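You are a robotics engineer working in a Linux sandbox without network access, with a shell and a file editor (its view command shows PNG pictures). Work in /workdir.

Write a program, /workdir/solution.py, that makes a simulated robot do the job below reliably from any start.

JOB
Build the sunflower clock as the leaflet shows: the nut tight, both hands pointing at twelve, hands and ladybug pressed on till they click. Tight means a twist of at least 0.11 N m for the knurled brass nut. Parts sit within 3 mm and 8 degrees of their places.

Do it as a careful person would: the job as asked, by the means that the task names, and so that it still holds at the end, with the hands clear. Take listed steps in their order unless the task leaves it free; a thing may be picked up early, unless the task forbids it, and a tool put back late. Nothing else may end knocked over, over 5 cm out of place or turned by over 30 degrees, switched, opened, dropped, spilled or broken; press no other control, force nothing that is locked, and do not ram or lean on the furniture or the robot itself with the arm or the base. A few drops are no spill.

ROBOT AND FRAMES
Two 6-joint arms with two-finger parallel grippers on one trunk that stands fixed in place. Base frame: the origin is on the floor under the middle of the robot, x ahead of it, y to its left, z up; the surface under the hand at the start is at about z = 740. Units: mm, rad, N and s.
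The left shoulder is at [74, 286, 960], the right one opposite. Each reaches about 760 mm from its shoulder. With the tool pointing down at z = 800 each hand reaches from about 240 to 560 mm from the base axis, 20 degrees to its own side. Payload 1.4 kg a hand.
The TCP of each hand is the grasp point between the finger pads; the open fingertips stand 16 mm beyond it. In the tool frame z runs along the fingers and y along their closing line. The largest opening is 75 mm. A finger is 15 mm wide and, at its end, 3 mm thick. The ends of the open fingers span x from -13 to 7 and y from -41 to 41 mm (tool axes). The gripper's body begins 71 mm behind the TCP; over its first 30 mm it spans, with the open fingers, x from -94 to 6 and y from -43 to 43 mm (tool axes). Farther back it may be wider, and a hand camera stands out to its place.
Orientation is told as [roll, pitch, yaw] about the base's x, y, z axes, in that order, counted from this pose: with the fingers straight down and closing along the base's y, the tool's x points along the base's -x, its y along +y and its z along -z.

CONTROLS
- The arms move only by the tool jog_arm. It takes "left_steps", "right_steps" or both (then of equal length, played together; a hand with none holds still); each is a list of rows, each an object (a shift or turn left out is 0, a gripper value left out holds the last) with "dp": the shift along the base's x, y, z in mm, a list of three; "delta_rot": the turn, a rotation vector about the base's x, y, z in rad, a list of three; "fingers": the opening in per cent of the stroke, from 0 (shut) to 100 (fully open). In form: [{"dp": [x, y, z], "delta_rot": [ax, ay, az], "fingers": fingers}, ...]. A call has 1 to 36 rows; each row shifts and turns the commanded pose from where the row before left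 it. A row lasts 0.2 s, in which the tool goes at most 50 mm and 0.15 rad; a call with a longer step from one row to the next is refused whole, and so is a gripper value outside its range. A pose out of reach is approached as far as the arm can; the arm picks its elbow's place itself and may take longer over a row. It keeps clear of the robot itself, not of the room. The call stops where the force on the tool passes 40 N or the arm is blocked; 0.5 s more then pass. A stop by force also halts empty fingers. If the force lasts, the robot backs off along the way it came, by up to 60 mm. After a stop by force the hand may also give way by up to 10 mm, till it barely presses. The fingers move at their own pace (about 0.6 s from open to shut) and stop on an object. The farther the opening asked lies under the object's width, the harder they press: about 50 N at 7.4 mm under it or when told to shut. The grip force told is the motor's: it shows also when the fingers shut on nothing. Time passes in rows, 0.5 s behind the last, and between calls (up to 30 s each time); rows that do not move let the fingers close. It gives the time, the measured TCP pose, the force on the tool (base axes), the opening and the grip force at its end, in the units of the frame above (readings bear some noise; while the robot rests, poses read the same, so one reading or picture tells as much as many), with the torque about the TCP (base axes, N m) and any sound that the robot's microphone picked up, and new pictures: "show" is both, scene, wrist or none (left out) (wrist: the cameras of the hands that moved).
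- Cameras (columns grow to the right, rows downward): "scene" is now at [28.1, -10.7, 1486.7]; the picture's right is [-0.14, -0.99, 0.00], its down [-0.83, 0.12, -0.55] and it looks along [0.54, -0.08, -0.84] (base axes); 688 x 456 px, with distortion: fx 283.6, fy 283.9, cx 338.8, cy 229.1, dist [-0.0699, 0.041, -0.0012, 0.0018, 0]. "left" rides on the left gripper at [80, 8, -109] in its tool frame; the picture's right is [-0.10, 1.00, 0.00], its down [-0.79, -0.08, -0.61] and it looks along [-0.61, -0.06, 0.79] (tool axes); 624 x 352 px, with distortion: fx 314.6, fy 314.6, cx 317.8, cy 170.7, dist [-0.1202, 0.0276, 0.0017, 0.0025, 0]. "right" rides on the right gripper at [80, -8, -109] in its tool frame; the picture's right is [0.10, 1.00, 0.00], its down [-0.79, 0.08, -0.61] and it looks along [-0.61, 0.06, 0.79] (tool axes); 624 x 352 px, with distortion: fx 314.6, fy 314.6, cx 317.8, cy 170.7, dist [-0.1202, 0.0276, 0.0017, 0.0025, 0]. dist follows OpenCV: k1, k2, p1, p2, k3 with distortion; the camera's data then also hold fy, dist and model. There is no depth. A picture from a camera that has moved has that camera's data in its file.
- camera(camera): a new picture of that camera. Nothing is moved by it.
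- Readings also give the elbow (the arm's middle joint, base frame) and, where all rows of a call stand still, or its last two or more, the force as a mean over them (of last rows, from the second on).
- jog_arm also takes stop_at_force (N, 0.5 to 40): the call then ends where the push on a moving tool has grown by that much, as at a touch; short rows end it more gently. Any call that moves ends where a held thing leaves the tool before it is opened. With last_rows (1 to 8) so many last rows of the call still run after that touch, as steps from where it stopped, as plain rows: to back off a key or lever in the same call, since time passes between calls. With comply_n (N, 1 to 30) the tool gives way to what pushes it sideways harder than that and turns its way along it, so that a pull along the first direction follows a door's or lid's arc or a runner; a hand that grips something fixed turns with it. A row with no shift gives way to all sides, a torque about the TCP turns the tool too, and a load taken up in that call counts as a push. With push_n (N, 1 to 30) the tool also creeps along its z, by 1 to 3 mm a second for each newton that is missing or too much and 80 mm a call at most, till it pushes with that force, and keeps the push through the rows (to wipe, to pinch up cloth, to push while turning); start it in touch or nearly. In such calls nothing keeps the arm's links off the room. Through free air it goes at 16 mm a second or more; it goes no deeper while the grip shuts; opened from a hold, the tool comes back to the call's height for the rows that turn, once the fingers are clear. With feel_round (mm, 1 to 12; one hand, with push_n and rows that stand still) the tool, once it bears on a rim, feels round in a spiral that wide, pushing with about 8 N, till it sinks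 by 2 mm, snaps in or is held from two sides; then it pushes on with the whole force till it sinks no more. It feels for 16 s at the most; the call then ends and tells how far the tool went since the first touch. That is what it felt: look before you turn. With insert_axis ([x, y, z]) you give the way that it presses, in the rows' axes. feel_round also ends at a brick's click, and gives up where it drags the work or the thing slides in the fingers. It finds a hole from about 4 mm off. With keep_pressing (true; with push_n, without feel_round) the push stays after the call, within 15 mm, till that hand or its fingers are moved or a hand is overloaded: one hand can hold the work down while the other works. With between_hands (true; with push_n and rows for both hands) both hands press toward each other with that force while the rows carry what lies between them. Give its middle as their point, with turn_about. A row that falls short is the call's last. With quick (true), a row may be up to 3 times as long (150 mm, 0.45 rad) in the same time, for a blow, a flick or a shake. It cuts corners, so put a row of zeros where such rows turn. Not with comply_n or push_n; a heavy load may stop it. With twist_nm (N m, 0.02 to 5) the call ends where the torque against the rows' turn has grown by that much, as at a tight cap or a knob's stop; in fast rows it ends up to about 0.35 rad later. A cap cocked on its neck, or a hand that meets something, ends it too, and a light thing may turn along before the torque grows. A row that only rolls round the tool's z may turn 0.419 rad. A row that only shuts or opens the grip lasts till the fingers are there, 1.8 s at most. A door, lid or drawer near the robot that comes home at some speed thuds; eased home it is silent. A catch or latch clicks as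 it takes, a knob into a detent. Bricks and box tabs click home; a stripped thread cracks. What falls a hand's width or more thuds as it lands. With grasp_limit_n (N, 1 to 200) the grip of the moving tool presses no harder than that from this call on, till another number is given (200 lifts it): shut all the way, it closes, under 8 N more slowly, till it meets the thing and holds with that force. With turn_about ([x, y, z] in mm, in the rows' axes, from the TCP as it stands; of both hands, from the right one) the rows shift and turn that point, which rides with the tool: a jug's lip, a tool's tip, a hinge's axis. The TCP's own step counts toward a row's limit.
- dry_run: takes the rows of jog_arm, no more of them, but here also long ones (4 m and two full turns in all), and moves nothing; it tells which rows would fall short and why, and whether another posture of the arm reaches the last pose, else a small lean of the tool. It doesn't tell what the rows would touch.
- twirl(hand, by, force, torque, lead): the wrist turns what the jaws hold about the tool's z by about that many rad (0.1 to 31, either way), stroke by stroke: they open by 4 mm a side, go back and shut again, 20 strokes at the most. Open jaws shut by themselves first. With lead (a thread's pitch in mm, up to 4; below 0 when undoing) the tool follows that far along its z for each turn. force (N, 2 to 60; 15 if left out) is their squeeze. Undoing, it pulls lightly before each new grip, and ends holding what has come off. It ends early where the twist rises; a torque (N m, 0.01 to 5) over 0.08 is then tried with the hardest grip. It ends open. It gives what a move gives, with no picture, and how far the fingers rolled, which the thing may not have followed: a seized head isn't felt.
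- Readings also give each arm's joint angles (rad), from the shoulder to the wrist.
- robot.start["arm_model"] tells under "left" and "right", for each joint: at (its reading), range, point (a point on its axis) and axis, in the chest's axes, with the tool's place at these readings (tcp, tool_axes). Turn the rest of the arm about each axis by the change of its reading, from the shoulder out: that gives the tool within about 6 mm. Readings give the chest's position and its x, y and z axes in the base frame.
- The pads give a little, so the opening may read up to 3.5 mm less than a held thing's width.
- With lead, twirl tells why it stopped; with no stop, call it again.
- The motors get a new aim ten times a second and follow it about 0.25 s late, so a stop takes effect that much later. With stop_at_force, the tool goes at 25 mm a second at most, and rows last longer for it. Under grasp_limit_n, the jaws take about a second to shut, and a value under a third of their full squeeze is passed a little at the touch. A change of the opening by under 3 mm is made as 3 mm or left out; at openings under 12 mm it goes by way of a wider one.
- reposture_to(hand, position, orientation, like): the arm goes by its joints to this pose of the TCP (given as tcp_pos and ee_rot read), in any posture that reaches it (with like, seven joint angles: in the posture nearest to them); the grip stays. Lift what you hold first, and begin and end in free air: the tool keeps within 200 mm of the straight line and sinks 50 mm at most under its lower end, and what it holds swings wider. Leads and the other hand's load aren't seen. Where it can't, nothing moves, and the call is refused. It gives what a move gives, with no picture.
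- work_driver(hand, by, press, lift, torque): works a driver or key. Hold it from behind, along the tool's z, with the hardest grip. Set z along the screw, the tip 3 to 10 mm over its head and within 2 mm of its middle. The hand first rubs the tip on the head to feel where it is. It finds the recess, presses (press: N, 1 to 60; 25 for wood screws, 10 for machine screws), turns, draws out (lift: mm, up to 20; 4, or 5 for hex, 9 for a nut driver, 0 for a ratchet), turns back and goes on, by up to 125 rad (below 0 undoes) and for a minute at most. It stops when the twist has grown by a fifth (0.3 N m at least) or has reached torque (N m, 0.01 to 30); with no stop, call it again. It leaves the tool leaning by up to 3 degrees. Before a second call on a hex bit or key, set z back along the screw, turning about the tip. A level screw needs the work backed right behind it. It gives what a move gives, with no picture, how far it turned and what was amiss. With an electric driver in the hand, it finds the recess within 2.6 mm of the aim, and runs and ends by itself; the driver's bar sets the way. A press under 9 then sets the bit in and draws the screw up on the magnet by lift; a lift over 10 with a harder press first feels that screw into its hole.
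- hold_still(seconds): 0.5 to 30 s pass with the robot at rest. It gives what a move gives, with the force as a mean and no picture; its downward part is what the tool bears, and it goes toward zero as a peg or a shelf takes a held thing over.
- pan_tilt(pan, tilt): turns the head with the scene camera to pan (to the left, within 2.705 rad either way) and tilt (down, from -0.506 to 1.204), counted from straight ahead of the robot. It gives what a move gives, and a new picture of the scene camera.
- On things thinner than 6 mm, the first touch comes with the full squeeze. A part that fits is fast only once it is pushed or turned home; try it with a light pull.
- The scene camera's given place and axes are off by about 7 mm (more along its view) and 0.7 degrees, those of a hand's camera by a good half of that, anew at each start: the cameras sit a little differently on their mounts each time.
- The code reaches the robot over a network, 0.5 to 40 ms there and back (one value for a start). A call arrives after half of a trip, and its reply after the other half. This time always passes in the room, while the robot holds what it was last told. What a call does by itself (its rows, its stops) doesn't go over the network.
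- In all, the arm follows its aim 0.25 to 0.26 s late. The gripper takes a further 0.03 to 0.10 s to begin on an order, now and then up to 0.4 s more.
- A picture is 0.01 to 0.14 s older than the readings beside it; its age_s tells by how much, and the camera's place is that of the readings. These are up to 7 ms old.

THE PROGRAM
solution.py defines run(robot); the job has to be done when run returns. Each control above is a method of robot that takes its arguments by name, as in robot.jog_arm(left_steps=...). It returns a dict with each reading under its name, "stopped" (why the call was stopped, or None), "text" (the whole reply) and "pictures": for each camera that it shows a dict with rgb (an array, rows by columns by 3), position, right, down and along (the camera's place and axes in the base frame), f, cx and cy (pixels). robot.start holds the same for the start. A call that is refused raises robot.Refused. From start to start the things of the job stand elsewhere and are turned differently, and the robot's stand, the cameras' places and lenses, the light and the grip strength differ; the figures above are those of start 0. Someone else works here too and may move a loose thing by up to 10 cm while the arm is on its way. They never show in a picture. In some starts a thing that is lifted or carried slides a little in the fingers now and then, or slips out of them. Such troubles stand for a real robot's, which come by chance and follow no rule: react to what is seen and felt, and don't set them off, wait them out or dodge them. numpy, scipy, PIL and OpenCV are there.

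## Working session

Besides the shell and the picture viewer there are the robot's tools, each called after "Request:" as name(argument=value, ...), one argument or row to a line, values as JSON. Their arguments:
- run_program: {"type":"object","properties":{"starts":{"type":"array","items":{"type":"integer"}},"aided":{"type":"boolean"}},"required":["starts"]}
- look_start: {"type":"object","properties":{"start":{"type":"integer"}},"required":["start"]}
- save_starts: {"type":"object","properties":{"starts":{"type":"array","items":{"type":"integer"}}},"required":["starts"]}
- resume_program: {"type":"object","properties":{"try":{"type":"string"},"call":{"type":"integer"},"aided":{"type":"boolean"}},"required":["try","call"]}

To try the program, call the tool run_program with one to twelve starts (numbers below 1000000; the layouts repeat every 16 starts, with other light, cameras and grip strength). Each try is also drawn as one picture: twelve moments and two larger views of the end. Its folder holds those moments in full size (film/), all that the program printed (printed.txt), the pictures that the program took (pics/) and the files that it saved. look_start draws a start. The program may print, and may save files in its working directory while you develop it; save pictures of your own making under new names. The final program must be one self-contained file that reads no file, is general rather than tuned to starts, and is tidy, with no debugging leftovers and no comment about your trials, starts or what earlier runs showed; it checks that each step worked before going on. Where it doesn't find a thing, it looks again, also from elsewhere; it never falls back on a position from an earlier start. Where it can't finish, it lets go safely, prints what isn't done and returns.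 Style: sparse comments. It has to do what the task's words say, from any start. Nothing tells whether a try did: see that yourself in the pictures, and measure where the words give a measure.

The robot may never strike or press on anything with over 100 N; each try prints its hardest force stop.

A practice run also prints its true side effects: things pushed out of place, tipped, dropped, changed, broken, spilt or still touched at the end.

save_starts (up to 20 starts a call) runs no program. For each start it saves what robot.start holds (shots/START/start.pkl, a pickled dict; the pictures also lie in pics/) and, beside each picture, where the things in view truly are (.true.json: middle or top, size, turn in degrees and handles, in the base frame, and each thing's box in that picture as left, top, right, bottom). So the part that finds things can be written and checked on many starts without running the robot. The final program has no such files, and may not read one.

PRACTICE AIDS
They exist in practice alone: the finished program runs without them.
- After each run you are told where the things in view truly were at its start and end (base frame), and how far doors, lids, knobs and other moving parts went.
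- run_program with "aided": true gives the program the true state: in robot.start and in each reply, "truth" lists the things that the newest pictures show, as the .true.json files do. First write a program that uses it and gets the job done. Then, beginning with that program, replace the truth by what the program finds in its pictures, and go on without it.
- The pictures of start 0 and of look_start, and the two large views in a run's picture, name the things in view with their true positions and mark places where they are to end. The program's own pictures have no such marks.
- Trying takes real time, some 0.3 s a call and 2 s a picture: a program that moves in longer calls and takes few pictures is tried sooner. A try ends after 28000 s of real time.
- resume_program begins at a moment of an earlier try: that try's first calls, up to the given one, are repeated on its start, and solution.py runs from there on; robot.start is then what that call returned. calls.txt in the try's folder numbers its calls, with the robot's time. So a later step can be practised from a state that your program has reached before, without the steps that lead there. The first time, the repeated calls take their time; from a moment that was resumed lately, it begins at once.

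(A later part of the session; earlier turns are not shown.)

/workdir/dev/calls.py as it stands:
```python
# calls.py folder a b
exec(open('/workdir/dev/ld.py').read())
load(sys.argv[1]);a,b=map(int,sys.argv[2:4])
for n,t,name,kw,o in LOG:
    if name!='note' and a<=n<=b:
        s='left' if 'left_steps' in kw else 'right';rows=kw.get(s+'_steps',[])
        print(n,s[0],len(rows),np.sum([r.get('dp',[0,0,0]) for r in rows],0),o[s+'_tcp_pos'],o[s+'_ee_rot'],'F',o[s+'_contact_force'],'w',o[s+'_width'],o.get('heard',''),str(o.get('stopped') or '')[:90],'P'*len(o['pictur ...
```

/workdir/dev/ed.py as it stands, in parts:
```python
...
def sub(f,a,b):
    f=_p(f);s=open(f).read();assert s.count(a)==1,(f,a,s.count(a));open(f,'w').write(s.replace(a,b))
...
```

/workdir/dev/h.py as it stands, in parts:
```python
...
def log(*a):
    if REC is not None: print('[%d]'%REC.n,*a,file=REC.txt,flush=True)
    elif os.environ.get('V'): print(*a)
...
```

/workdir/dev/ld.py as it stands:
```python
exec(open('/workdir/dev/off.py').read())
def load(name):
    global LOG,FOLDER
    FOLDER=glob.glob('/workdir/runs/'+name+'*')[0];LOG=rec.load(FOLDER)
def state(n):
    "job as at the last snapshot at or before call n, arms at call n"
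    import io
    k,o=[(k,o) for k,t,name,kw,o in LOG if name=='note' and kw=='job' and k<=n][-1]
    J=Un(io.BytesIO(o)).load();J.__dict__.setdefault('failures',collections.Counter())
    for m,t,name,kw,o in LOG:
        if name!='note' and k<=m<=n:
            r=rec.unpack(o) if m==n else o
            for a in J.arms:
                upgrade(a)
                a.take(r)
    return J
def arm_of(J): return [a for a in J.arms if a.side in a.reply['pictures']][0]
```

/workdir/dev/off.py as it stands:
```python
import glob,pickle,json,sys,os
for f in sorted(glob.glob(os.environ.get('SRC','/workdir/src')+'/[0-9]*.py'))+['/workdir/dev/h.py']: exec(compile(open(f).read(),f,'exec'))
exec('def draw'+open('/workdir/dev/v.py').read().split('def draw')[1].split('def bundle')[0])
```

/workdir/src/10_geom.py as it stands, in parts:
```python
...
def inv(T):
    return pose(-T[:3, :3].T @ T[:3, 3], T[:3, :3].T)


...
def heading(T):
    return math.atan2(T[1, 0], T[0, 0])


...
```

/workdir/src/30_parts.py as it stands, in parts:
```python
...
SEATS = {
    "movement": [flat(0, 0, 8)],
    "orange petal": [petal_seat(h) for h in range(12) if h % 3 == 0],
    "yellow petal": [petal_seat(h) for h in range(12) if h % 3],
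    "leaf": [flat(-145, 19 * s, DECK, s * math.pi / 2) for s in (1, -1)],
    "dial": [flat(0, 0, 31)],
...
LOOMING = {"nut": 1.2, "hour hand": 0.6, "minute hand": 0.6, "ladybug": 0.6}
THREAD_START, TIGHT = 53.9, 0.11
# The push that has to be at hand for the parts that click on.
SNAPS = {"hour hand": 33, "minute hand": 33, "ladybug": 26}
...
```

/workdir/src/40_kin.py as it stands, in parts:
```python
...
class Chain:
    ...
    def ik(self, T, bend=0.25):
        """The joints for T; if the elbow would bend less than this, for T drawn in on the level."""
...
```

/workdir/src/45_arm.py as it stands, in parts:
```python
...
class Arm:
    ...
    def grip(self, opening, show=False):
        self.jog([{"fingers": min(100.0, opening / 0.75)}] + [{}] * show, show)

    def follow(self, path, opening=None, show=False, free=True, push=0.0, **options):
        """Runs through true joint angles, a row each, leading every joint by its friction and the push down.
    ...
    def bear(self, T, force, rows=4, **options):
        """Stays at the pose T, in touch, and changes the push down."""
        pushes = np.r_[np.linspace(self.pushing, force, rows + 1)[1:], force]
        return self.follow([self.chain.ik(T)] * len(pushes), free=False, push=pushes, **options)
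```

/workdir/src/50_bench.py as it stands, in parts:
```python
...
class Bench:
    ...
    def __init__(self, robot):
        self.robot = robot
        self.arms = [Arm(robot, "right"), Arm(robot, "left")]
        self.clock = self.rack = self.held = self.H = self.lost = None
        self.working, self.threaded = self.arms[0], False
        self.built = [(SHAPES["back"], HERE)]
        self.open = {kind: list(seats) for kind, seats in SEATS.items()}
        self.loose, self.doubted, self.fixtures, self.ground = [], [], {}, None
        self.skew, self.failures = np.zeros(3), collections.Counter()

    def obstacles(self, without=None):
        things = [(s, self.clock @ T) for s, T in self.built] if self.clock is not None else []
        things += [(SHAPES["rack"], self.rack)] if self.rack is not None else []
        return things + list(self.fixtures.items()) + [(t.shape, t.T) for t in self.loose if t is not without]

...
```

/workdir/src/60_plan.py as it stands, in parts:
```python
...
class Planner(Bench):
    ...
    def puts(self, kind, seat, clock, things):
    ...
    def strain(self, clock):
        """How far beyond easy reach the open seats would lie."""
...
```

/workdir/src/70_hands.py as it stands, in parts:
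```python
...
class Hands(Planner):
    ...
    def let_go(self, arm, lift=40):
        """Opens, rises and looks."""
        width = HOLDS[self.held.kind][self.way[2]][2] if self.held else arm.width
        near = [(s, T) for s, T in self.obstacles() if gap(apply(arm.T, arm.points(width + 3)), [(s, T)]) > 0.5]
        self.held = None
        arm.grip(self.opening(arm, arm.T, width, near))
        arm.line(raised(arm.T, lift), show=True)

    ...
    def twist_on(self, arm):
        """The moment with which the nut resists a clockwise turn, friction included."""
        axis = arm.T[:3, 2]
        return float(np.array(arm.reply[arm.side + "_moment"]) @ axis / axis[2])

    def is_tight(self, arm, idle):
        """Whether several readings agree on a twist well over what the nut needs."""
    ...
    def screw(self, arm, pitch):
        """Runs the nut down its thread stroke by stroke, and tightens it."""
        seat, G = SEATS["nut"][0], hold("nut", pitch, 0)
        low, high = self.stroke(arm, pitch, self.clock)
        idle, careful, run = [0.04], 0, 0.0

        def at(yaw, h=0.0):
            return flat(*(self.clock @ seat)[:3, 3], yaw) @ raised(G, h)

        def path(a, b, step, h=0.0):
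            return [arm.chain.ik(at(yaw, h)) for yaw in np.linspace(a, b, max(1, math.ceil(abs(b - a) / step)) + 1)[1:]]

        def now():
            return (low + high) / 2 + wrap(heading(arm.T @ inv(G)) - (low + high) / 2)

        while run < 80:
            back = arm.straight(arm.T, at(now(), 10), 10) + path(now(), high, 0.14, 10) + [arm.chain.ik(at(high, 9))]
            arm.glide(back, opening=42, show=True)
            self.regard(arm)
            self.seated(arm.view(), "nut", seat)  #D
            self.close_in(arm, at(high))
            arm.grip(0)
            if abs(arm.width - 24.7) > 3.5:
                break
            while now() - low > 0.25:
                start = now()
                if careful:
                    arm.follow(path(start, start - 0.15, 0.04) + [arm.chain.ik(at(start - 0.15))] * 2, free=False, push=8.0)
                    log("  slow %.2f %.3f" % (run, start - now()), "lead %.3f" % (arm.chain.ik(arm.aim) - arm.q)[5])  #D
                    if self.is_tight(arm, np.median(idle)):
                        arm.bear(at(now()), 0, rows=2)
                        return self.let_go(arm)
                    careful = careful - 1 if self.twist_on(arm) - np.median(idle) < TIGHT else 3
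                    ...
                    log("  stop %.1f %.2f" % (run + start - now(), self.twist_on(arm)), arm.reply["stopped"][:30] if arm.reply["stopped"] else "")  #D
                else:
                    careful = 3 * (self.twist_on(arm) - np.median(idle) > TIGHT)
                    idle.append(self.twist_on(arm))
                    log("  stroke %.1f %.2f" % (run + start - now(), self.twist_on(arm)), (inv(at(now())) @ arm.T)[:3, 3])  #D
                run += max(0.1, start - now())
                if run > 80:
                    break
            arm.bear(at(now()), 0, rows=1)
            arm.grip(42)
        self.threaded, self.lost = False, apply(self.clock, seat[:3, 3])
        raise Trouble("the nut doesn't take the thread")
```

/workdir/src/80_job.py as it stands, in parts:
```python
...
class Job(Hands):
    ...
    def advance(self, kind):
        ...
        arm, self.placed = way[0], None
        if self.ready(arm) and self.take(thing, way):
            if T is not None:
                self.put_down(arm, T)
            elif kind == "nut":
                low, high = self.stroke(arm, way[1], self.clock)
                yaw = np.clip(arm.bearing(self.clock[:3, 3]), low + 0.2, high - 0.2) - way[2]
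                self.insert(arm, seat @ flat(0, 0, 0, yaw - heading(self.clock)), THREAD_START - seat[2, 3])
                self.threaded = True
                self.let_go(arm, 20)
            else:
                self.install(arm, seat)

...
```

```bash
cd /workdir && cat dev/t67.py; python dev/t67.py 046_start119 right 228 250; python dev/t67.py 046_start119 right 362 373; python dev/calls.py 046_start119 232 248 | cut -c1-150
```

```text
# per call: change of commanded joints vs change of measured joints (mrad)
exec(open('/workdir/dev/ld.py').read())
load(sys.argv[1]);side=sys.argv[2];a,b=int(sys.argv[3]),int(sys.argv[4])
J=state(a);arm=[x for x in J.arms if x.side==side][0];ch=arm.chain
cmd=tool_pose(LOG[0][4],side);prev=None
for n,t,name,kw,o in LOG:
    if name=='note': continue
    if name=='jog_arm' and side+'_steps' in kw:
        for r in kw[side+'_steps']: cmd=pose(cmd[:3,3]+r.get('dp',0),rot(r.get('delta_rot',[0,0,0]))@cmd[:3,:3])
        if o['stopped']: cmd=tool_pose(o,side)
    if a-1<=n<=b:
        q=ch.ik(pose(arm.shift)@tool_pose(o,side));c=ch.ik(pose(arm.shift)@cmd)
        if prev: print(n,len(kw.get(side+'_steps',[])),'dcmd',(c-prev[1])*1e3,'dq',(q-prev[0])*1e3,'lead',(c-q)*1e3)
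        prev=q,c
228 5 dcmd [  -1.5 -125.9  -38.6  117.4   23.6   -8.6] dq [ -2.5 -74.3 -30.4 102.1  -0.8  -4.2] lead [  0.6 -17.   -5.5   6.9   0.3   1.4]
229 7 dcmd [ -74.   124.1 -396.8  451.4 -250.8   63.2] dq [ -70.7   90.2 -386.3  448.4 -245.2   57. ] lead [ -2.6  16.9 -16.    9.9  -5.3   7.6]
230 5 dcmd [ -16.    83.6   71.2 -157.1   -6.5  -23.3] dq [ -17.1   84.7   51.8 -141.8   -9.3   -8.5] lead [-1.5 15.8  3.4 -5.5 -2.5 -7.3]
231 4 dcmd [ -5.8  42.7   9.4 -54.7  -3.  -12.1] dq [ -5.1  40.3  12.6 -53.9  -2.2 -11.2] lead [-2.2 18.2  0.2 -6.3 -3.4 -8.2]
232 2 dcmd [0. 0. 0. 0. 0. 0.] dq [-0.   1.3  4.1 -2.2 -0.5 -0.7] lead [-2.2 16.8 -3.9 -4.  -2.8 -7.5]
233 11 dcmd [-459.6   34.8 -240.6   85.8 -196.1 -669.5] dq [-462.    28.9 -212.4   65.9 -195.5 -669.7] lead [  0.1  22.7 -32.1  15.9  -3.5  -7.3]
234 4 dcmd [  16.7   75.1 -103.2   24.1    7.9   -4.7] dq [  13.1   81.5 -119.5   29.9    4.1   -3.7] lead [  3.7  16.4 -15.7  10.1   0.3  -8.2]
235 1 dcmd [ -2.2 -13.4   1.1 -27.7   9.4   5.3] dq [ -1.3   4.7   5.7 -21.5   5.5  -1. ] lead [  2.8  -1.7 -20.4   3.9   4.2  -2. ]
236 1 dcmd [-1.4 -5.  -1.5 -2.9  1.5 -1.1] dq [ -0.8  -0.8 -19.2  -4.9   1.2  -0.7] lead [ 2.2 -6.  -2.7  5.8  4.5 -2.3]
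237 1 dcmd [-0.9 -0.7 -6.8 22.9 -4.6 -0.7] dq [-0.7  1.3  5.3 17.1 -1.6 -0.8] lead [  2.   -8.  -14.8  11.7   1.5  -2.3]
238 1 dcmd [ -0.6   0.8   0.5 -12.5   5.4  -0.8] dq [ -1.7 -10.4 -14.3   0.6   0.5   0.3] lead [ 3.2  3.2  0.  -1.4  6.4 -3.4]
239 1 dcmd [-1.8  3.5 -4.9 15.6  1.5  0.3] dq [ 1.4 -1.4  2.2 10.4  2.8  1.1] lead [-0.   8.  -7.1  3.7  5.1 -4.2]
240 3 dcmd [ 1.5 48.6  1.4 -0.7 -4.   1.1] dq [ 0.1 37.1 -5.2 -5.6  0.1  0.2] lead [ 1.3 19.6 -0.5  8.7  1.  -3.2]
241 1 dcmd [  0.1   4.7   2.6 -12.8   0.1   0.2] dq [  0.9  20.3 -12.8  -2.1   0.5   0.6] lead [ 0.5  4.  14.9 -2.   0.6 -3.7]
242 3 dcmd [ 0.9 38.6 -5.   6.5 -0.8  0.8] dq [ -3.5   9.4 -11.5   3.   -4.5  -2.1] lead [ 5.  33.2 21.4  1.5  4.3 -0.8]
243 3 dcmd [-3.5 18.6 -9.1 12.1 -5.1 -2.2] dq [ 0.3  4.9 -8.5  3.1 -1.8  0.2] lead [ 1.2 46.9 20.9 10.5  1.  -3.1]
244 6 dcmd [  0.2 -39.5 -27.3  -7.    0.    0. ] dq [ 0.8 -3.7 -0.4  0.9  3.4  0.3] lead [ 0.6 11.1 -6.   2.6 -2.3 -3.4]
245 1 dcmd [0. 0. 0. 0. 0. 0.] dq [-0.3  2.4 -5.7  3.2 -0.1 -0.2] lead [ 0.9  8.7 -0.4 -0.6 -2.2 -3.1]
246 4 dcmd [   0.5  -34.4 -135.4  148.8    3.3   -0.1] dq [  -1.8  -43.6 -104.3  139.1   -1.6   -1. ] lead [  3.1  17.9 -31.5   9.1   2.7  -2.2]
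247 2 dcmd [-1.7  2.2 16.9 -5.4 -1.6 -0.9] dq [-0.6 31.6 33.  -2.7  0.7  0. ] lead [  2.  -11.5 -47.5   6.4   0.3  -3.2]
248 1 dcmd [0. 0. 0. 0. 0. 0.] dq [  0.4 -11.8  -1.8  -3.1   0.1  -0.7] lead [  1.6   0.2 -45.7   9.5   0.3  -2.5]
249 3 dcmd [ -0.1 -38.5 -18.4  85.9   0.8  -0.5] dq [  0.8 -22.2  28.2  95.9  -1.5   0.4] lead [  0.7 -16.  -92.4  -0.6   2.6  -3.4]
250 26 dcmd [-1772.5 -1140.6  1379.8    68.8  -100.9  -273.5] dq [-1768.5 -1147.5  1270.5    68.6   -94.8  -276.6] lead [-3.3 -9.1 16.9 -0.4 -3.5 -0.2]
362 4 dcmd [  3.6 -27.7 -15.1  27.   12.    1.6] dq [-0.8 -0.9 -5.3  8.8 -1.4 -3.9] lead [ 5.6  5.8 -6.6 -2.7  1.4  1.2]
363 1 dcmd [0. 0. 0. 0. 0. 0.] dq [ 0.3  0.7 -5.6  0.5  0.4  2.5] lead [ 5.3  5.1 -1.  -3.2  1.1 -1.3]
364 4 dcmd [ -0.5 -78.5 -69.9 131.4  -0.9  -1.4] dq [  1.2 -51.9 -75.7 131.2   1.6  -1. ] lead [  3.5 -21.5   4.8  -2.9  -1.5  -1.7]
365 8 dcmd [-285.7  384.1 -788.3  605.8  158.3 -235.8] dq [-283.7  334.5 -739.7  382.5  152.1 -235.9] lead [  1.5  28.1 -43.8 220.3   4.8  -1.7]
366 4 dcmd [  3.4 -20.3   9.5 -99.8  -4.7   0. ] dq [ 4.1  0.3 -7.1 -8.8  4.4  1.5] lead [  0.8   7.6 -27.2 129.3  -4.3  -3.1]
367 1 dcmd [0. 0. 0. 0. 0. 0.] dq [ 0.   0.1 -0.6  0.5  0.   0. ] lead [  0.8   7.5 -26.7 128.9  -4.3  -3.1]
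368 3 dcmd [   4.2   40.5 -139.5   98.5    4.3    2. ] dq [   0.5   19.3 -107.2  -66.6   -0.6    1.3] lead [  4.6  28.6 -59.  294.    0.6  -2.3]
369 23 dcmd [-1923.8 -1057.4  1304.9  -264.4  -225.6   556. ] dq [-1915.3 -1011.   1216.5    32.1  -219.2   547.5] lead [ -4.  -17.7  29.4  -2.4  -5.8   6.2]
370 0 dcmd [0. 0. 0. 0. 0. 0.] dq [ 0.2  0.3  8.6  2.2 -0.6  1.1] lead [ -4.2 -18.   20.8  -4.6  -5.2   5.1]
371 23 dcmd [ 1931.8  1064.6 -1217.    334.5   225.4  -547.7] dq [ 1923.8  1005.3 -1116.8    27.6   216.9  -535.8] lead [  3.7  41.3 -79.4 302.2   3.3  -6.9]
372 15 dcmd [-171.8 -531.   779.6 -501.1 -316.6 1398. ] dq [-167.6 -471.7  679.  -190.3 -310.6 1386.3] lead [ -0.5 -18.1  21.3  -8.6  -2.8   4.9]
373 21 dcmd [ -672.9   265.6  -346.3   115.4   228.6 -2579.1] dq [ -669.8   240.6  -328.3   111.6   221.2 -2560.8] lead [ -3.6   7.    3.2  -4.9   4.7 -13.4]
232 r 2 [0 0 0] [380.7, 144.8, 773.4] [0.105, -0.429, -0.049] F [-2.2, -2.7, 0.2] w 31.2   P
233 r 11 [ 181.6 -166.9   45.9] [561.4, -24.6, 815.2] [0.028, -0.454, 0.201] F [-4.7, -3.1, -1.2] w 31.2   P
234 r 4 [  4.   11.7 -10.9] [568.1, -13.0, 805.7] [0.025, -0.463, 0.217] F [-3.9, -3.5, 0.0] w 31.2   P
235 r 1 [8.5 1.9 9.2] [571.4, -13.1, 802.7] [0.023, -0.475, 0.215] F [-2.4, -2.1, -0.6] w 31.2   
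236 r 1 [ 2.1 -0.1  3.6] [577.0, -10.7, 809.7] [0.03, -0.499, 0.211] F [2.7, 1.9, -0.2] w 31.2   
237 r 1 [-3.2 -1.6  0.9] [572.3, -13.6, 806.0] [0.023, -0.476, 0.215] F [-3.0, -1.6, -0.5] w 31.2   
238 r 1 [2.9 0.2 0.3] [577.1, -12.1, 816.5] [0.031, -0.499, 0.209] F [-3.3, -1.5, 0.3] w 31.2   
239 r 1 [-1.9 -2.6 -1.5] [574.5, -13.1, 815.8] [0.025, -0.489, 0.211] F [-4.1, -3.5, -0.6] w 31.2   
240 r 3 [ -7.7  -2.6 -27.9] [571.8, -14.6, 796.8] [0.016, -0.464, 0.215] F [2.4, 0.9, 0.2] w 31.2   
241 r 1 [ 1.3  0.8 -2.7] [571.9, -14.0, 789.5] [0.014, -0.459, 0.216] F [-4.4, -2.6, 0.1] w 31.2   
242 r 3 [ -6.8  -3.1 -20.4] [573.1, -14.9, 787.6] [0.017, -0.457, 0.215] F [3.2, 2.6, 5.6] w 31.2   
243 r 3 [-3.  -3.2 -8.2] [573.4, -14.2, 787.3] [0.019, -0.457, 0.215] F [3.0, 2.2, 7.4] w 31.2   
244 r 6 [14.2  8.3 30.8] [573.9, -14.0, 789.5] [0.017, -0.461, 0.215] F [-2.6, -1.4, 1.5] w 31.2   P
245 r 1 [0 0 0] [574.2, -14.0, 789.7] [0.017, -0.461, 0.215] F [-3.6, -2.5, 0.4] w 45.3   
246 r 4 [ 1.6  0.6 52.8] [572.9, -15.7, 838.4] [0.021, -0.469, 0.213] F [-12.2, -6.9, -1.8] w 45.3   P
247 r 2 [-1.9 -2.  -6.3] [563.5, -21.6, 810.5] [0.0, -0.41, 0.221] F [-2.5, -0.5, -1.7] w 45.3   
248 r 1 [0 0 0] [565.9, -20.0, 817.8] [0.005, -0.426, 0.22] F [-4.4, -3.0, -2.0] w 55.2   
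```

View /workdir/runs/046_start119/film.png

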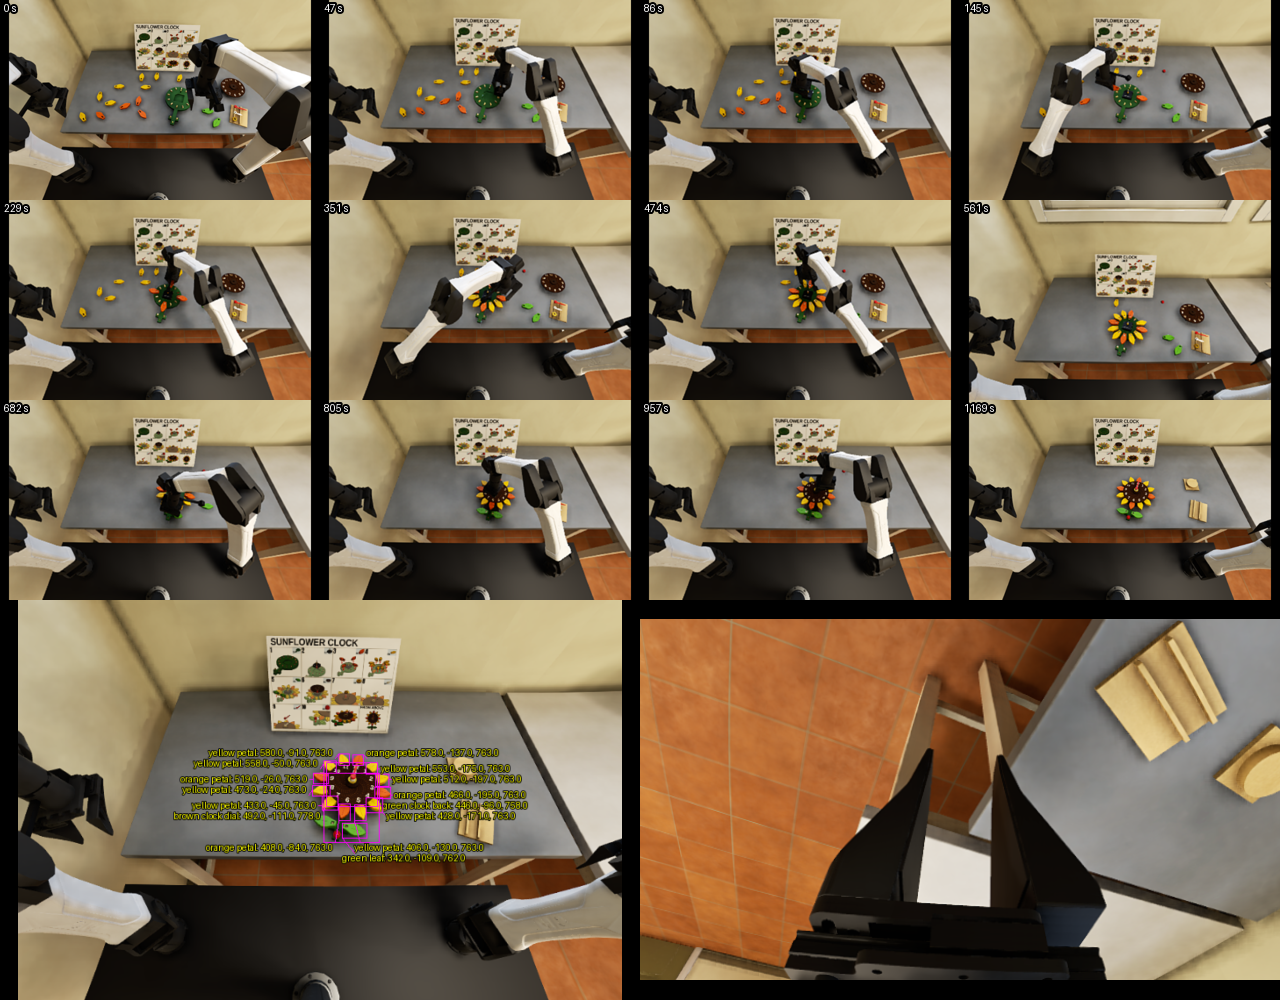

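```bash
cd /workdir && cat > /tmp/c.py <<'E'
exec(open('/workdir/dev/ld.py').read())
import re
for r in sorted(glob.glob('/workdir/runs/04[3-6]_*')):
    name=r.split('/')[-1];load(name)
    L=open(r+'/log.txt').read().split('\n')
    n=[int(re.match(r'\[(\d+)',l).group(1)) for l in L if 'twist' in l][-1]
    ys=[(k,[t['yaw'] for t in o['truth'] if 'back' in t['name']]) for k,t,nm,kw,o in LOG if nm!='note' and o.get('truth') and n-25<k<n+14]
    print(name,n,[(k,y[0]) for k,y in ys if y], [o.get('heard') for k,t,nm,kw,o in LOG if nm!='note' and n-25<k<n+3 and o.get('heard')])
E
python /tmp/c.py
```

```text
043_start105 462 [(438, 50.0), (439, 50.0), (440, 50.0), (441, 50.0), (442, 50.0), (443, 50.0), (444, 50.0), (445, 50.0), (446, 50.0), (447, 50.0), (448, 50.0), (449, 51.0), (450, 51.0), (451, 51.0), (452, 51.0), (453, 51.0), (454, 51.0), (455, 51.0), (456, 51.0), (457, 51.0), (458, 51.0), (459, 51.0), (460, 51.0), (461, 51.0), (462, 51.0), (463, 51.0), (464, 51.0), (465, 51.0), (466, 51.0), (467, 51.0), (468, 51.0), (469, 51.0), (470, 51.0), (471, 51.0), (472, 51.0), (473, 51.0), (474, 51.0), (475, 51.0)] []
043_start107 499 [(475, -142.0), (476, -142.0), (477, -142.0), (478, -142.0), (479, -142.0), (480, -142.0), (481, -142.0), (482, -142.0), (483, -142.0), (484, -142.0), (485, -142.0), (486, -142.0), (487, -142.0), (488, -142.0), (489, -142.0), (490, -142.0), (491, -142.0), (492, -142.0), (493, -142.0), (494, -140.0), (495, -140.0), (496, -140.0), (497, -140.0), (498, -140.0), (499, -140.0), (500, -140.0), (501, -140.0), (502, -140.0), (503, -140.0), (504, -140.0), (505, -140.0), (506, -140.0), (507, -140.0), (508, -140.0), (509, -140.0), (510, -140.0), (511, -140.0), (512, -140.0)] []
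044_start103 501 [(477, -107.0), (478, -107.0), (479, -107.0), (480, -107.0), (481, -107.0), (482, -107.0), (483, -107.0), (484, -107.0), (485, -107.0), (486, -107.0), (487, -107.0), (488, -107.0), (489, -107.0), (490, -107.0), (491, -107.0), (492, -107.0), (493, -107.0), (494, -107.0), (495, -107.0), (496, -107.0), (497, -107.0), (498, -107.0), (499, -107.0), (500, -107.0), (501, -107.0), (502, -107.0), (503, -107.0), (504, -107.0), (505, -107.0), (506, -107.0), (507, -107.0), (508, -107.0), (509, -107.0), (510, -107.0), (511, -107.0), (512, -107.0), (513, -107.0), (514, -107.0)] []
044_start111 513 [(489, -139.0), (490, -139.0), (491, -139.0), (492, -139.0), (493, -139.0), (494, -139.0), (495, -139.0), (496, -139.0), (497, -139.0), (498, -139.0), (499, -139.0), (500, -139.0), (501, -139.0), (502, -139.0), (503, -139.0), (504, -139.0), (505, -139.0), (506, -139.0), (507, -139.0), (508, -139.0), (509, -139.0), (510, -139.0), (511, -139.0), (512, -139.0), (513, -139.0), (514, -139.0), (515, -139.0), (516, -139.0), (517, -139.0), (518, -139.0), (519, -139.0), (520, -139.0), (521, -139.0), (522, -139.0), (523, -139.0), (524, -139.0), (525, -139.0), (526, -139.0)] []
044_start97 412 [(388, -90.0), (389, -90.0), (390, -90.0), (391, -90.0), (392, -90.0), (393, -90.0), (394, -90.0), (395, -90.0), (396, -90.0), (397, -90.0), (398, -90.0), (399, -90.0), (400, -90.0), (401, -90.0), (402, -90.0), (403, -90.0), (404, -90.0), (405, -90.0), (406, -90.0), (407, -90.0), (408, -90.0), (409, -90.0), (410, -90.0), (411, -90.0), (412, -91.0), (413, -91.0), (414, -91.0), (415, -91.0), (416, -91.0), (417, -91.0), (418, -91.0), (419, -91.0), (420, -91.0), (421, -91.0), (422, -91.0), (423, -91.0), (424, -91.0), (425, -91.0)] []
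044_start99 604 [(580, -90.0), (581, -90.0), (582, -90.0), (583, -90.0), (584, -90.0), (585, -90.0), (586, -90.0), (587, -90.0), (588, -90.0), (589, -90.0), (590, -90.0), (591, -90.0), (592, -90.0), (593, -90.0), (594, -90.0), (595, -90.0), (596, -90.0), (597, -90.0), (598, -90.0), (599, -88.0), (600, -88.0), (601, -88.0), (602, -88.0), (603, -88.0), (604, -88.0), (605, -88.0), (606, -88.0), (607, -88.0), (608, -88.0), (609, -88.0), (610, -88.0), (611, -88.0), (612, -88.0), (613, -88.0), (614, -88.0), (615, -88.0), (616, -88.0), (617, -88.0)] []
045_start112 415 [(391, -90.0), (392, -90.0), (393, -90.0), (394, -90.0), (395, -90.0), (396, -90.0), (397, -90.0), (398, -90.0), (399, -90.0), (400, -90.0), (401, -90.0), (402, -90.0), (403, -90.0), (404, -90.0), (405, -90.0), (406, -90.0), (407, -90.0), (408, -90.0), (409, -90.0), (410, -90.0), (411, -90.0), (412, -90.0), (413, -90.0), (414, -91.0), (415, -91.0), (416, -91.0), (417, -91.0), (418, -91.0), (419, -91.0), (420, -91.0), (421, -91.0), (422, -91.0), (423, -91.0), (424, -91.0), (425, -91.0), (426, -91.0), (427, -91.0), (428, -91.0)] []
045_start114 493 [(469, -91.0), (470, -91.0), (471, -91.0), (472, -91.0), (473, -91.0), (474, -91.0), (475, -91.0), (476, -91.0), (477, -91.0), (478, -91.0), (479, -91.0), (480, -91.0), (481, -91.0), (482, -91.0), (483, -91.0), (484, -91.0), (485, -91.0), (486, -91.0), (487, -91.0), (488, -90.0), (489, -90.0), (490, -90.0), (491, -90.0), (492, -90.0), (493, -90.0), (494, -90.0), (495, -90.0), (496, -90.0), (497, -90.0), (498, -90.0), (499, -90.0), (500, -90.0), (501, -90.0), (502, -90.0), (503, -90.0), (504, -90.0), (505, -90.0), (506, -90.0)] []
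045_start117 484 [(460, -112.0), (461, -112.0), (462, -112.0), (463, -112.0), (464, -112.0), (465, -112.0), (466, -112.0), (467, -112.0), (468, -112.0), (469, -112.0), (470, -112.0), (471, -112.0), (472, -112.0), (473, -112.0), (474, -112.0), (475, -112.0), (476, -112.0), (477, -112.0), (478, -112.0), (479, -112.0), (480, -112.0), (481, -112.0), (482, -112.0), (483, -112.0), (484, -112.0), (485, -112.0), (486, -112.0), (487, -112.0), (488, -112.0), (489, -112.0), (490, -112.0), (491, -112.0), (492, -112.0), (493, -112.0), (494, -112.0), (495, -112.0), (496, -112.0), (497, -112.0)] []
045_start118 449 [(425, -148.0), (426, -148.0), (427, -148.0), (428, -148.0), (429, -148.0), (430, -148.0), (431, -148.0), (432, -148.0), (433, -148.0), (434, -148.0), (435, -148.0), (436, -148.0), (437, -148.0), (438, -148.0), (439, -148.0), (440, -148.0), (441, -148.0), (442, -148.0), (443, -148.0), (444, -148.0), (445, -148.0), (446, -148.0), (447, -148.0), (448, -148.0), (449, -148.0), (450, -148.0), (451, -148.0), (452, -148.0), (453, -148.0), (454, -148.0), (455, -148.0), (456, -148.0), (457, -148.0), (458, -148.0), (459, -148.0), (460, -148.0), (461, -148.0), (462, -148.0)] []
046_start116 415 [(391, -86.0), (392, -86.0), (393, -86.0), (394, -86.0), (395, -86.0), (396, -86.0), (397, -86.0), (398, -86.0), (399, -86.0), (400, -86.0), (401, -86.0), (402, -86.0), (403, -86.0), (404, -86.0), (405, -86.0), (406, -86.0), (407, -86.0), (408, -86.0), (409, -86.0), (410, -86.0), (411, -86.0), (412, -86.0), (413, -86.0), (414, -86.0), (415, -86.0), (416, -86.0), (417, -86.0), (418, -86.0), (419, -86.0), (420, -86.0), (421, -86.0), (422, -86.0), (423, -86.0), (424, -86.0), (425, -86.0), (426, -86.0), (427, -86.0), (428, -86.0)] []
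046_start119 489 [(465, -108.0), (466, -108.0), (467, -108.0), (468, -108.0), (469, -108.0), (470, -108.0), (471, -108.0), (472, -108.0), (473, -108.0), (474, -108.0), (475, -108.0), (476, -108.0), (477, -108.0), (478, -108.0), (479, -108.0), (480, -108.0), (481, -108.0), (482, -108.0), (483, -108.0), (484, -107.0), (485, -107.0), (486, -107.0), (487, -107.0), (488, -107.0), (489, -107.0), (490, -107.0), (491, -107.0), (492, -107.0), (493, -107.0), (494, -107.0), (495, -107.0), (496, -107.0), (497, -107.0), (498, -107.0), (499, -107.0), (500, -107.0), (501, -107.0), (502, -107.0)] []
046_start120 560 [(536, -161.0), (537, -161.0), (538, -161.0), (539, -161.0), (540, -161.0), (541, -161.0), (542, -161.0), (543, -161.0), (544, -161.0), (545, -161.0), (546, -161.0), (547, -161.0), (548, -161.0), (549, -161.0), (550, -161.0), (551, -161.0), (552, -161.0), (553, -161.0), (554, -161.0), (555, -161.0), (556, -161.0), (557, -161.0), (558, -161.0), (559, -161.0), (560, -161.0), (561, -161.0), (562, -161.0), (563, -161.0), (564, -161.0), (565, -161.0), (566, -161.0), (567, -161.0), (568, -161.0), (569, -161.0), (570, -161.0), (571, -161.0), (572, -161.0), (573, -161.0)] []
046_start122 420 [(396, -139.0), (397, -139.0), (398, -139.0), (399, -139.0), (400, -139.0), (401, -139.0), (402, -139.0), (403, -139.0), (404, -139.0), (405, -139.0), (406, -139.0), (407, -139.0), (408, -139.0), (409, -139.0), (410, -139.0), (411, -139.0), (412, -139.0), (413, -139.0), (414, -139.0), (415, -139.0), (416, -139.0), (417, -139.0), (418, -139.0), (419, -139.0), (420, -139.0), (421, -139.0), (422, -139.0), (423, -139.0), (424, -139.0), (425, -139.0), (426, -139.0), (427, -139.0), (428, -139.0), (429, -139.0), (430, -139.0), (431, -139.0), (432, -139.0), (433, -139.0)] []
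046_start124 432 [(408, -4.0), (409, -4.0), (410, -4.0), (411, -4.0), (412, -4.0), (413, -4.0), (414, -4.0), (415, -4.0), (416, -4.0), (417, -4.0), (418, -4.0), (419, -4.0), (420, -4.0), (421, -4.0), (422, -4.0), (423, -4.0), (424, -4.0), (425, -4.0), (426, -4.0), (427, -4.0), (428, -4.0), (429, -4.0), (430, -4.0), (431, -4.0), (432, -4.0), (433, -4.0), (434, -4.0), (435, -4.0), (436, -4.0), (437, -4.0), (438, -4.0), (439, -4.0), (440, -4.0), (441, -4.0), (442, -4.0), (443, -4.0), (444, -4.0), (445, -4.0)] []
046_start125 462 [(438, -91.0), (439, -91.0), (440, -91.0), (441, -91.0), (442, -91.0), (443, -91.0), (444, -91.0), (445, -91.0), (446, -91.0), (447, -91.0), (448, -91.0), (449, -91.0), (450, -91.0), (451, -91.0), (452, -91.0), (453, -91.0), (454, -91.0), (455, -91.0), (456, -91.0), (457, -91.0), (458, -91.0), (459, -91.0), (460, -91.0), (461, -91.0), (462, -91.0), (463, -91.0), (464, -91.0), (465, -91.0), (466, -91.0), (467, -91.0), (468, -91.0), (469, -91.0), (470, -91.0), (471, -91.0), (472, -91.0), (473, -91.0), (474, -91.0), (475, -91.0)] []
046_start126 429 [(405, -90.0), (406, -90.0), (407, -90.0), (408, -90.0), (409, -90.0), (410, -90.0), (411, -90.0), (412, -90.0), (413, -90.0), (414, -90.0), (415, -90.0), (416, -90.0), (417, -90.0), (418, -90.0), (419, -90.0), (420, -90.0), (421, -90.0), (422, -90.0), (423, -90.0), (424, -90.0), (425, -90.0), (426, -90.0), (427, -90.0), (428, -90.0), (429, -90.0), (430, -90.0), (431, -90.0), (432, -90.0), (433, -90.0), (434, -90.0), (435, -90.0), (436, -90.0), (437, -90.0), (438, -90.0), (439, -90.0), (440, -90.0), (441, -90.0), (442, -90.0)] []
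046_start131 459 [(435, -89.0), (436, -89.0), (437, -89.0), (438, -89.0), (439, -89.0), (440, -89.0), (441, -89.0), (442, -89.0), (443, -89.0), (444, -89.0), (445, -89.0), (446, -89.0), (447, -89.0), (448, -89.0), (449, -89.0), (450, -89.0), (451, -89.0), (452, -89.0), (453, -89.0), (454, -90.0), (455, -90.0), (456, -90.0), (457, -90.0), (458, -90.0), (459, -90.0), (460, -90.0), (461, -90.0), (462, -90.0), (463, -90.0), (464, -90.0), (465, -90.0), (466, -90.0), (467, -90.0), (468, -90.0), (469, -90.0), (470, -90.0), (471, -90.0), (472, -90.0)] []
```

```bash
cd /workdir && cat dev/ed.py; cat dev/t54.py | head -70; python - <<'E'
exec(open('/workdir/dev/ed.py').read())
# nut
sub('30_parts','THREAD_START, TIGHT = 53.9, 0.11','THREAD_START, THREAD_LENGTH, TIGHT = 53.9, 12 * math.pi, 0.11')
sub('50_bench','self.working, self.threaded = self.arms[0], False','self.working, self.threaded, self.screwed = self.arms[0], False, 0.0')
sub('80_job','''                self.threaded = True
                self.let_go(arm, 20)''','''                self.threaded, self.screwed = True, 0.0
                self.let_go(arm, 20)''')
sub('70_hands','idle, careful, run = [0.04], 0, 0.0','idle, careful, most = [0.04], 0, self.screwed + 2 * THREAD_LENGTH')
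sub('70_hands','        while run < 80:\n','        while self.screwed < most:\n')
a=open('/workdir/src/70_hands.py').read()
i=a.index('            while now() - low > 0.25:');j=a.index('            arm.bear(at(now()), 0, rows=1)\n            arm.grip(42)')
a=a[:i]+'''            while now() - low > 0.25 and self.screwed < most:
                start = now()
                if careful and self.screwed > 0.85 * THREAD_LENGTH:
                    arm.follow(path(start, start - 0.15, 0.04) + [arm.chain.ik(at(start - 0.15))] * 2, free=False, push=8.0)
                    log("  slow %.2f %.3f" % (self.screwed, start - now()), "lead %.3f %.2f" % ((arm.chain.ik(arm.aim) - arm.q)[5], self.twist_on(arm)))  #D
                    if start - now() < 0.116 and self.is_tight(arm, np.median(idle)):
                        arm.bear(at(now()), 0, rows=2)
                        return self.let_go(arm)
                    careful = careful - 1 if self.twist_on(arm) - np.median(idle) < TIGHT else 3
                elif arm.follow(path(start, low, 0.14), free=False, push=4.0, twist_nm=0.14):
                    careful = 3
                    log("  stop %.1f %.2f" % (self.screwed + start - now(), self.twist_on(arm)), arm.reply["stopped"][:30] if arm.reply["stopped"] else "")  #D
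                else:
                    careful = 3 * (self.twist_on(arm) - np.median(idle) > TIGHT)
                    idle.append(self.twist_on(arm))
                    log("  stroke %.1f %.2f" % (self.screwed + start - now(), self.twist_on(arm)), (inv(at(now())) @ arm.T)[:3, 3])  #D
                self.screwed += max(0.1, start - now())
'''+a[j:]
open('/workdir/src/70_hands.py','w').write(a)
E
grep -n "PLAN" runs/046_start122/log.txt | sed -n '18,30p' | cut -c1-120
```

```text
def _p(f): return '/workdir/'+f if f.startswith('dev') else '/workdir/src/'+f+('' if f.endswith('.py') else '.py')
def sub(f,a,b):
    f=_p(f);s=open(f).read();assert s.count(a)==1,(f,a,s.count(a));open(f,'w').write(s.replace(a,b))
def cut(f,a,b,new):
    f=_p(f);s=open(f).read();i=s.index(a);j=s.index(b,i) if b else len(s);open(f,'w').write(s[:i]+new+s[j:])
exec(open('/workdir/dev/off.py').read())
for k in map(int,sys.argv[1:]):
    import io
    J=Un(io.BytesIO(open('/workdir/dev/snap%d.pkl'%k,'rb').read())).load();J.held=None;J.failures=collections.Counter();J.replans=0
    if os.environ.get('SEED'):
        g=np.random.default_rng(int(os.environ['SEED'])*100+k);d=g.normal(0,4,2)
        for t in J.loose:
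            if not t.racked: t.T[:2,3]+=d+g.normal(0,1,2)
        J.clock[:2,3]+=d
        for a in J.arms: a.offset=g.normal(0,[.012,.003,.012,.045,.04,.04]);a.correct(a.offset,a.likely_shift(a.offset))
    line=['%d L%d r=%.0f h=%.0f:'%(k,k%16,norm((J.clock[:3,3]-J.arms[0].chain.base)[:2]),heading(J.clock)*57.3)];t0=time.time()
    for a in J.arms: a.calibrated=True
    rad=lambda t:min(norm((t.middle-a.chain.base)[:2]) for a in J.arms)
    def use(way,up):
        J.working=way[0]
        for a in J.arms: a.parked=a is not way[0]
        line.append((way[0].side[0].upper() if up else way[0].side[0])+("%.0f"%(-100*way[1]) if way[1] else ''))
    def take(t,way): J.held=t;J.way=way;J.loose.remove(t);t.racked=False;return True
    def put_down(arm,T): use(J.way,0);J.held.T=T;J.loose.append(J.held);J.held=None
    def install(arm,seat,*a):
        use(J.way,1);kind=J.held.kind
        if kind!='nut': J.built.append((J.held.shape,seat));J.open[kind]=[s for s in J.open[kind] if s is not seat]
        J.held=None
    def draw(t,arm,shift): line.append('DRAG(%.0f,%.0f)'%(rad(t),norm(shift)));t.T=pose(shift)@t.T
    def slide(way,goal): line.append('SLIDE(%.0f,%.0f,%.0f)'%(*(goal-J.clock)[:2,3],wrap(heading(goal)-heading(J.clock))*57.3));J.clock=goal
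    J.take,J.put_down,J.install,J.insert,J.slide=take,put_down,install,install,slide;J.let_go=J.travel=J.regard=J.inspect=lambda *a,**k:0;J.ready=lambda a:True
    J.screw=lambda arm,p:line.append('screw(%s %.2f %.1f)'%(arm.side[0],p,np.ptp(J.stroke(arm,p,J.clock))))
    for kind in SEATS:
        line.append('|')
        for it in range(40):
            if not J.open[kind]: break
            try: J.advance(kind)
            except Trouble as e: line.append('FAIL(%s)'%e);J.open[kind]=[];break
    print(' '.join(line),'%.0fs'%(time.time()-t0),flush=True)
329:[217] PLAN yellow petal [386.8  90.9] ('right', 0.0, 0) seat [ 58.9 -34. ] via None
366:[239] PLAN yellow petal [275.6 203.1] ('left', 0.0, 0) seat [58.9 34. ] via [348.8 100. ]
373:[248] PLAN yellow petal [506.6 227.3] ('left', -0.63, 0) seat [ 34.  -58.9] via [ 319.4 -241.6]
381:[257] PLAN yellow petal [ 322.  -244.3] ('right', 0.0, 3.14) seat [ 34.  -58.9] via None
410:[276] PLAN yellow petal [347.9 101.3] ('right', -0.2, 0) seat [58.9 34. ] via None
447:[304] PLAN yellow petal [658.1  80.6] ('left', -0.63, -1.57) seat [34.  58.9] via [ 331.6 -270.6]
459:[315] PLAN yellow petal [ 337.5 -286.5] ('right', -0.2, 0) seat [34.  58.9] via None
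489:[330] PLAN leaf [ 326.8 -398.2] ('right', 0.0, 3.14) seat [-145.  -19.] via None
522:[344] PLAN leaf [ 536.8 -258.2] ('right', 0.0, 1.57) seat [-145.   19.] via None
556:[365] PLAN dial [ 643.8 -458.2] ('right', -0.63, 0.0) seat [0. 0.] via [ 390. -340.]
587:[367] PLAN dial [ 643.8 -458.2] ('right', -0.63, 0.0) seat [0. 0.] via [ 390. -340.]
599:[376] PLAN dial [ 386.9 -341. ] ('right', 0.0, 0.0) seat [0. 0.] via None
641:[394] PLAN nut [ 369.5 -480.5] ('right', 0.0, 1.05) seat [0. 0.] via None
```

```bash
cd /workdir && grep -H -E "SLIDE" runs/04[3-6]*/log.txt | cut -c1-120; cat > /tmp/c.py <<'E'
exec(open('/workdir/dev/ld.py').read())
import re
for name in ('046_start116','044_start97','046_start131','045_start117'):
    load(name);L=open(FOLDER+'/log.txt').read().split('\n')
    n=[int(re.match(r'\[(\d+)',l).group(1)) for l in L if 'PLAN dial' in l][0]
    J=state(n);seat=SEATS['ladybug'][0]
    print(name,n,(J.clock@seat)[:3,3],heading(J.clock),J.strain(J.clock))
    for push in (20,26,33,40):
        SNAPS['ladybug']=push
        p=J.puts('ladybug',seat,J.clock,J.obstacles()[:len(J.built)])
        print('  ',push,[(w[0].side[0],w[1],round(w[2],2),round(s,2)) for w,s in sorted(p.items(),key=lambda x:-x[1])[:7]])
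E
python /tmp/c.py
```

```text
runs/043_start105/log.txt:[29] SLIDE [ 58.2  81.4  -1.3   0.2   0.3 -22.9] []
runs/043_start107/log.txt:[43] SLIDE [-80.3 -99.8  -1.1  -0.3  -0.6 -51.6] ['leaf']
runs/043_start107/log.txt:[51] SLIDE [-80.3 -99.8  -1.1  -0.3  -0.6 -51.6] []
runs/044_start111/log.txt:[126] SLIDE [-80.    3.1  -1.6  -0.4   0.6 -51.6] []
runs/045_start117/log.txt:[87] SLIDE [-21.3 -79.6  -0.8  -0.2  -0.1 -22.9] []
runs/045_start118/log.txt:[239] SLIDE [-56.2 -28.9  -2.    0.4  -0.2 -51.6] []
runs/046_start119/log.txt:[288] SLIDE [ 36.8 -51.5   1.    0.2  -0.1  -0. ] []
runs/046_start120/log.txt:[85] SLIDE [-60.  -40.   -1.7   0.   -0.2 -51.6] ['leaf']
runs/046_start120/log.txt:[94] SLIDE [-60.  -40.   -1.7   0.   -0.2 -51.6] []
runs/046_start120/log.txt:[110] SLIDE [ 15.3 -12.9  -0.9   0.    0.2 -22.9] []
runs/046_start122/log.txt:[104] SLIDE [-59.9 -20.4  -0.3   0.1  -0.3 -51.6] []
runs/046_start124/log.txt:[88] SLIDE [-104.8   51.    -1.1   -0.1    0.3   -0. ] ['leaf']
runs/046_start124/log.txt:[97] SLIDE [-104.8   51.    -1.1   -0.1    0.3   -0. ] []
046_start116 294 [250.  -49.9 758.3] 0.03771896781322602 2.2845740683537636
   20 [('r', 0.13, 0, np.float64(-0.29)), ('r', 0.13, -0.55, np.float64(-0.41)), ('l', 0.13, -0.55, np.float64(-0.41)), ('r', 0.19, 0, np.float64(-0.43)), ('l', 0.19, 0, np.float64(-0.43)), ('r', 0.25, 0.55, np.float64(-0.63)), ('l', 0.25, 0.55, np.float64(-0.63))]
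   26 [('r', 0.13, 0, np.float64(-0.29)), ('r', 0.19, 0, np.float64(-0.43)), ('r', 0.25, 0.55, np.float64(-0.63)), ('r', -0.5, 2.59, np.float64(-0.74)), ('l', -0.5, 3.69, np.float64(-0.77))]
   33 [('r', 0.19, 0, np.float64(-0.43)), ('r', 0.25, 0.55, np.float64(-0.63)), ('r', -0.5, 2.59, np.float64(-0.74))]
   40 [('r', 0.19, 0, np.float64(-0.43)), ('r', 0.25, 0.55, np.float64(-0.63)), ('r', -0.5, 2.59, np.float64(-0.74))]
044_start97 295 [ 252.2 -193.8  757.9] 0.008924227870905228 1.8558894037269225
   20 [('r', 0.0, 0, np.float64(-0.02)), ('r', 0.13, 0, np.float64(-0.28)), ('r', -0.2, 0.55, np.float64(-0.33)), ('r', 0.13, -0.55, np.float64(-0.41)), ('r', 0.19, 0, np.float64(-0.43)), ('r', 0.19, -0.55, np.float64(-0.51))]
   26 [('r', 0.0, 0, np.float64(-0.02)), ('r', 0.13, 0, np.float64(-0.28)), ('r', -0.2, 0.55, np.float64(-0.33)), ('r', 0.13, -0.55, np.float64(-0.41)), ('r', 0.19, 0, np.float64(-0.43)), ('r', 0.19, -0.55, np.float64(-0.51))]
   33 [('r', 0.13, 0, np.float64(-0.28)), ('r', -0.2, 0.55, np.float64(-0.33)), ('r', 0.13, -0.55, np.float64(-0.41)), ('r', 0.19, 0, np.float64(-0.43)), ('r', 0.19, -0.55, np.float64(-0.51))]
   40 [('r', 0.13, 0, np.float64(-0.28)), ('r', 0.13, -0.55, np.float64(-0.41)), ('r', 0.19, 0, np.float64(-0.43)), ('r', 0.19, -0.55, np.float64(-0.51))]
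046_start131 344 [ 279.5 -209.9  757.2] 0.013180160298771991 0.0
   20 [('r', 0.0, 0, np.float64(-0.02)), ('r', 0.13, 0, np.float64(-0.28)), ('r', -0.2, 0.55, np.float64(-0.32)), ('r', 0.13, -0.55, np.float64(-0.4)), ('r', 0.19, 0, np.float64(-0.42)), ('r', 0.19, -0.55, np.float64(-0.51))]
   26 [('r', 0.0, 0, np.float64(-0.02)), ('r', 0.13, 0, np.float64(-0.28)), ('r', 0.13, -0.55, np.float64(-0.4)), ('r', 0.19, 0, np.float64(-0.42)), ('r', 0.19, -0.55, np.float64(-0.51))]
   33 [('r', 0.0, 0, np.float64(-0.02)), ('r', 0.13, 0, np.float64(-0.28)), ('r', 0.13, -0.55, np.float64(-0.4)), ('r', 0.19, 0, np.float64(-0.42)), ('r', 0.19, -0.55, np.float64(-0.51))]
   40 [('r', 0.0, 0, np.float64(-0.02)), ('r', 0.13, 0, np.float64(-0.28)), ('r', 0.13, -0.55, np.float64(-0.4)), ('r', 0.19, 0, np.float64(-0.42)), ('r', 0.19, -0.55, np.float64(-0.51))]
045_start117 342 [282.2 -40.  760. ] -0.3843332356211923 0.0
   20 [('r', 0.0, 0, np.float64(-0.04)), ('l', 0.0, 0, np.float64(-0.04)), ('r', -0.2, 3.14, -0.1), ('r', -0.2, 2.59, np.float64(-0.21)), ('r', 0.0, 0.55, np.float64(-0.23)), ('l', 0.0, 0.55, np.float64(-0.23)), ('r', 0.13, 0, np.float64(-0.29))]
   26 [('r', 0.0, 0, np.float64(-0.04)), ('l', 0.0, 0, np.float64(-0.04)), ('r', -0.2, 3.14, -0.1), ('r', -0.2, 2.59, np.float64(-0.21)), ('r', 0.0, 0.55, np.float64(-0.23)), ('l', 0.0, 0.55, np.float64(-0.23)), ('r', 0.13, 0, np.float64(-0.29))]
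   33 [('r', 0.0, 0, np.float64(-0.04)), ('l', 0.0, 0, np.float64(-0.04)), ('r', -0.2, 3.14, -0.1), ('r', -0.2, 2.59, np.float64(-0.21)), ('r', 0.0, 0.55, np.float64(-0.23)), ('l', 0.0, 0.55, np.float64(-0.23)), ('r', 0.13, 0, np.float64(-0.29))]
   40 [('l', 0.0, 0, np.float64(-0.04)), ('r', -0.2, 3.14, -0.1), ('r', -0.2, 2.59, np.float64(-0.21)), ('r', 0.0, 0.55, np.float64(-0.23)), ('r', 0.13, 0, np.float64(-0.29)), ('l', 0.13, 0, np.float64(-0.29)), ('r', -0.2, -0.55, np.float64(-0.32))]
```

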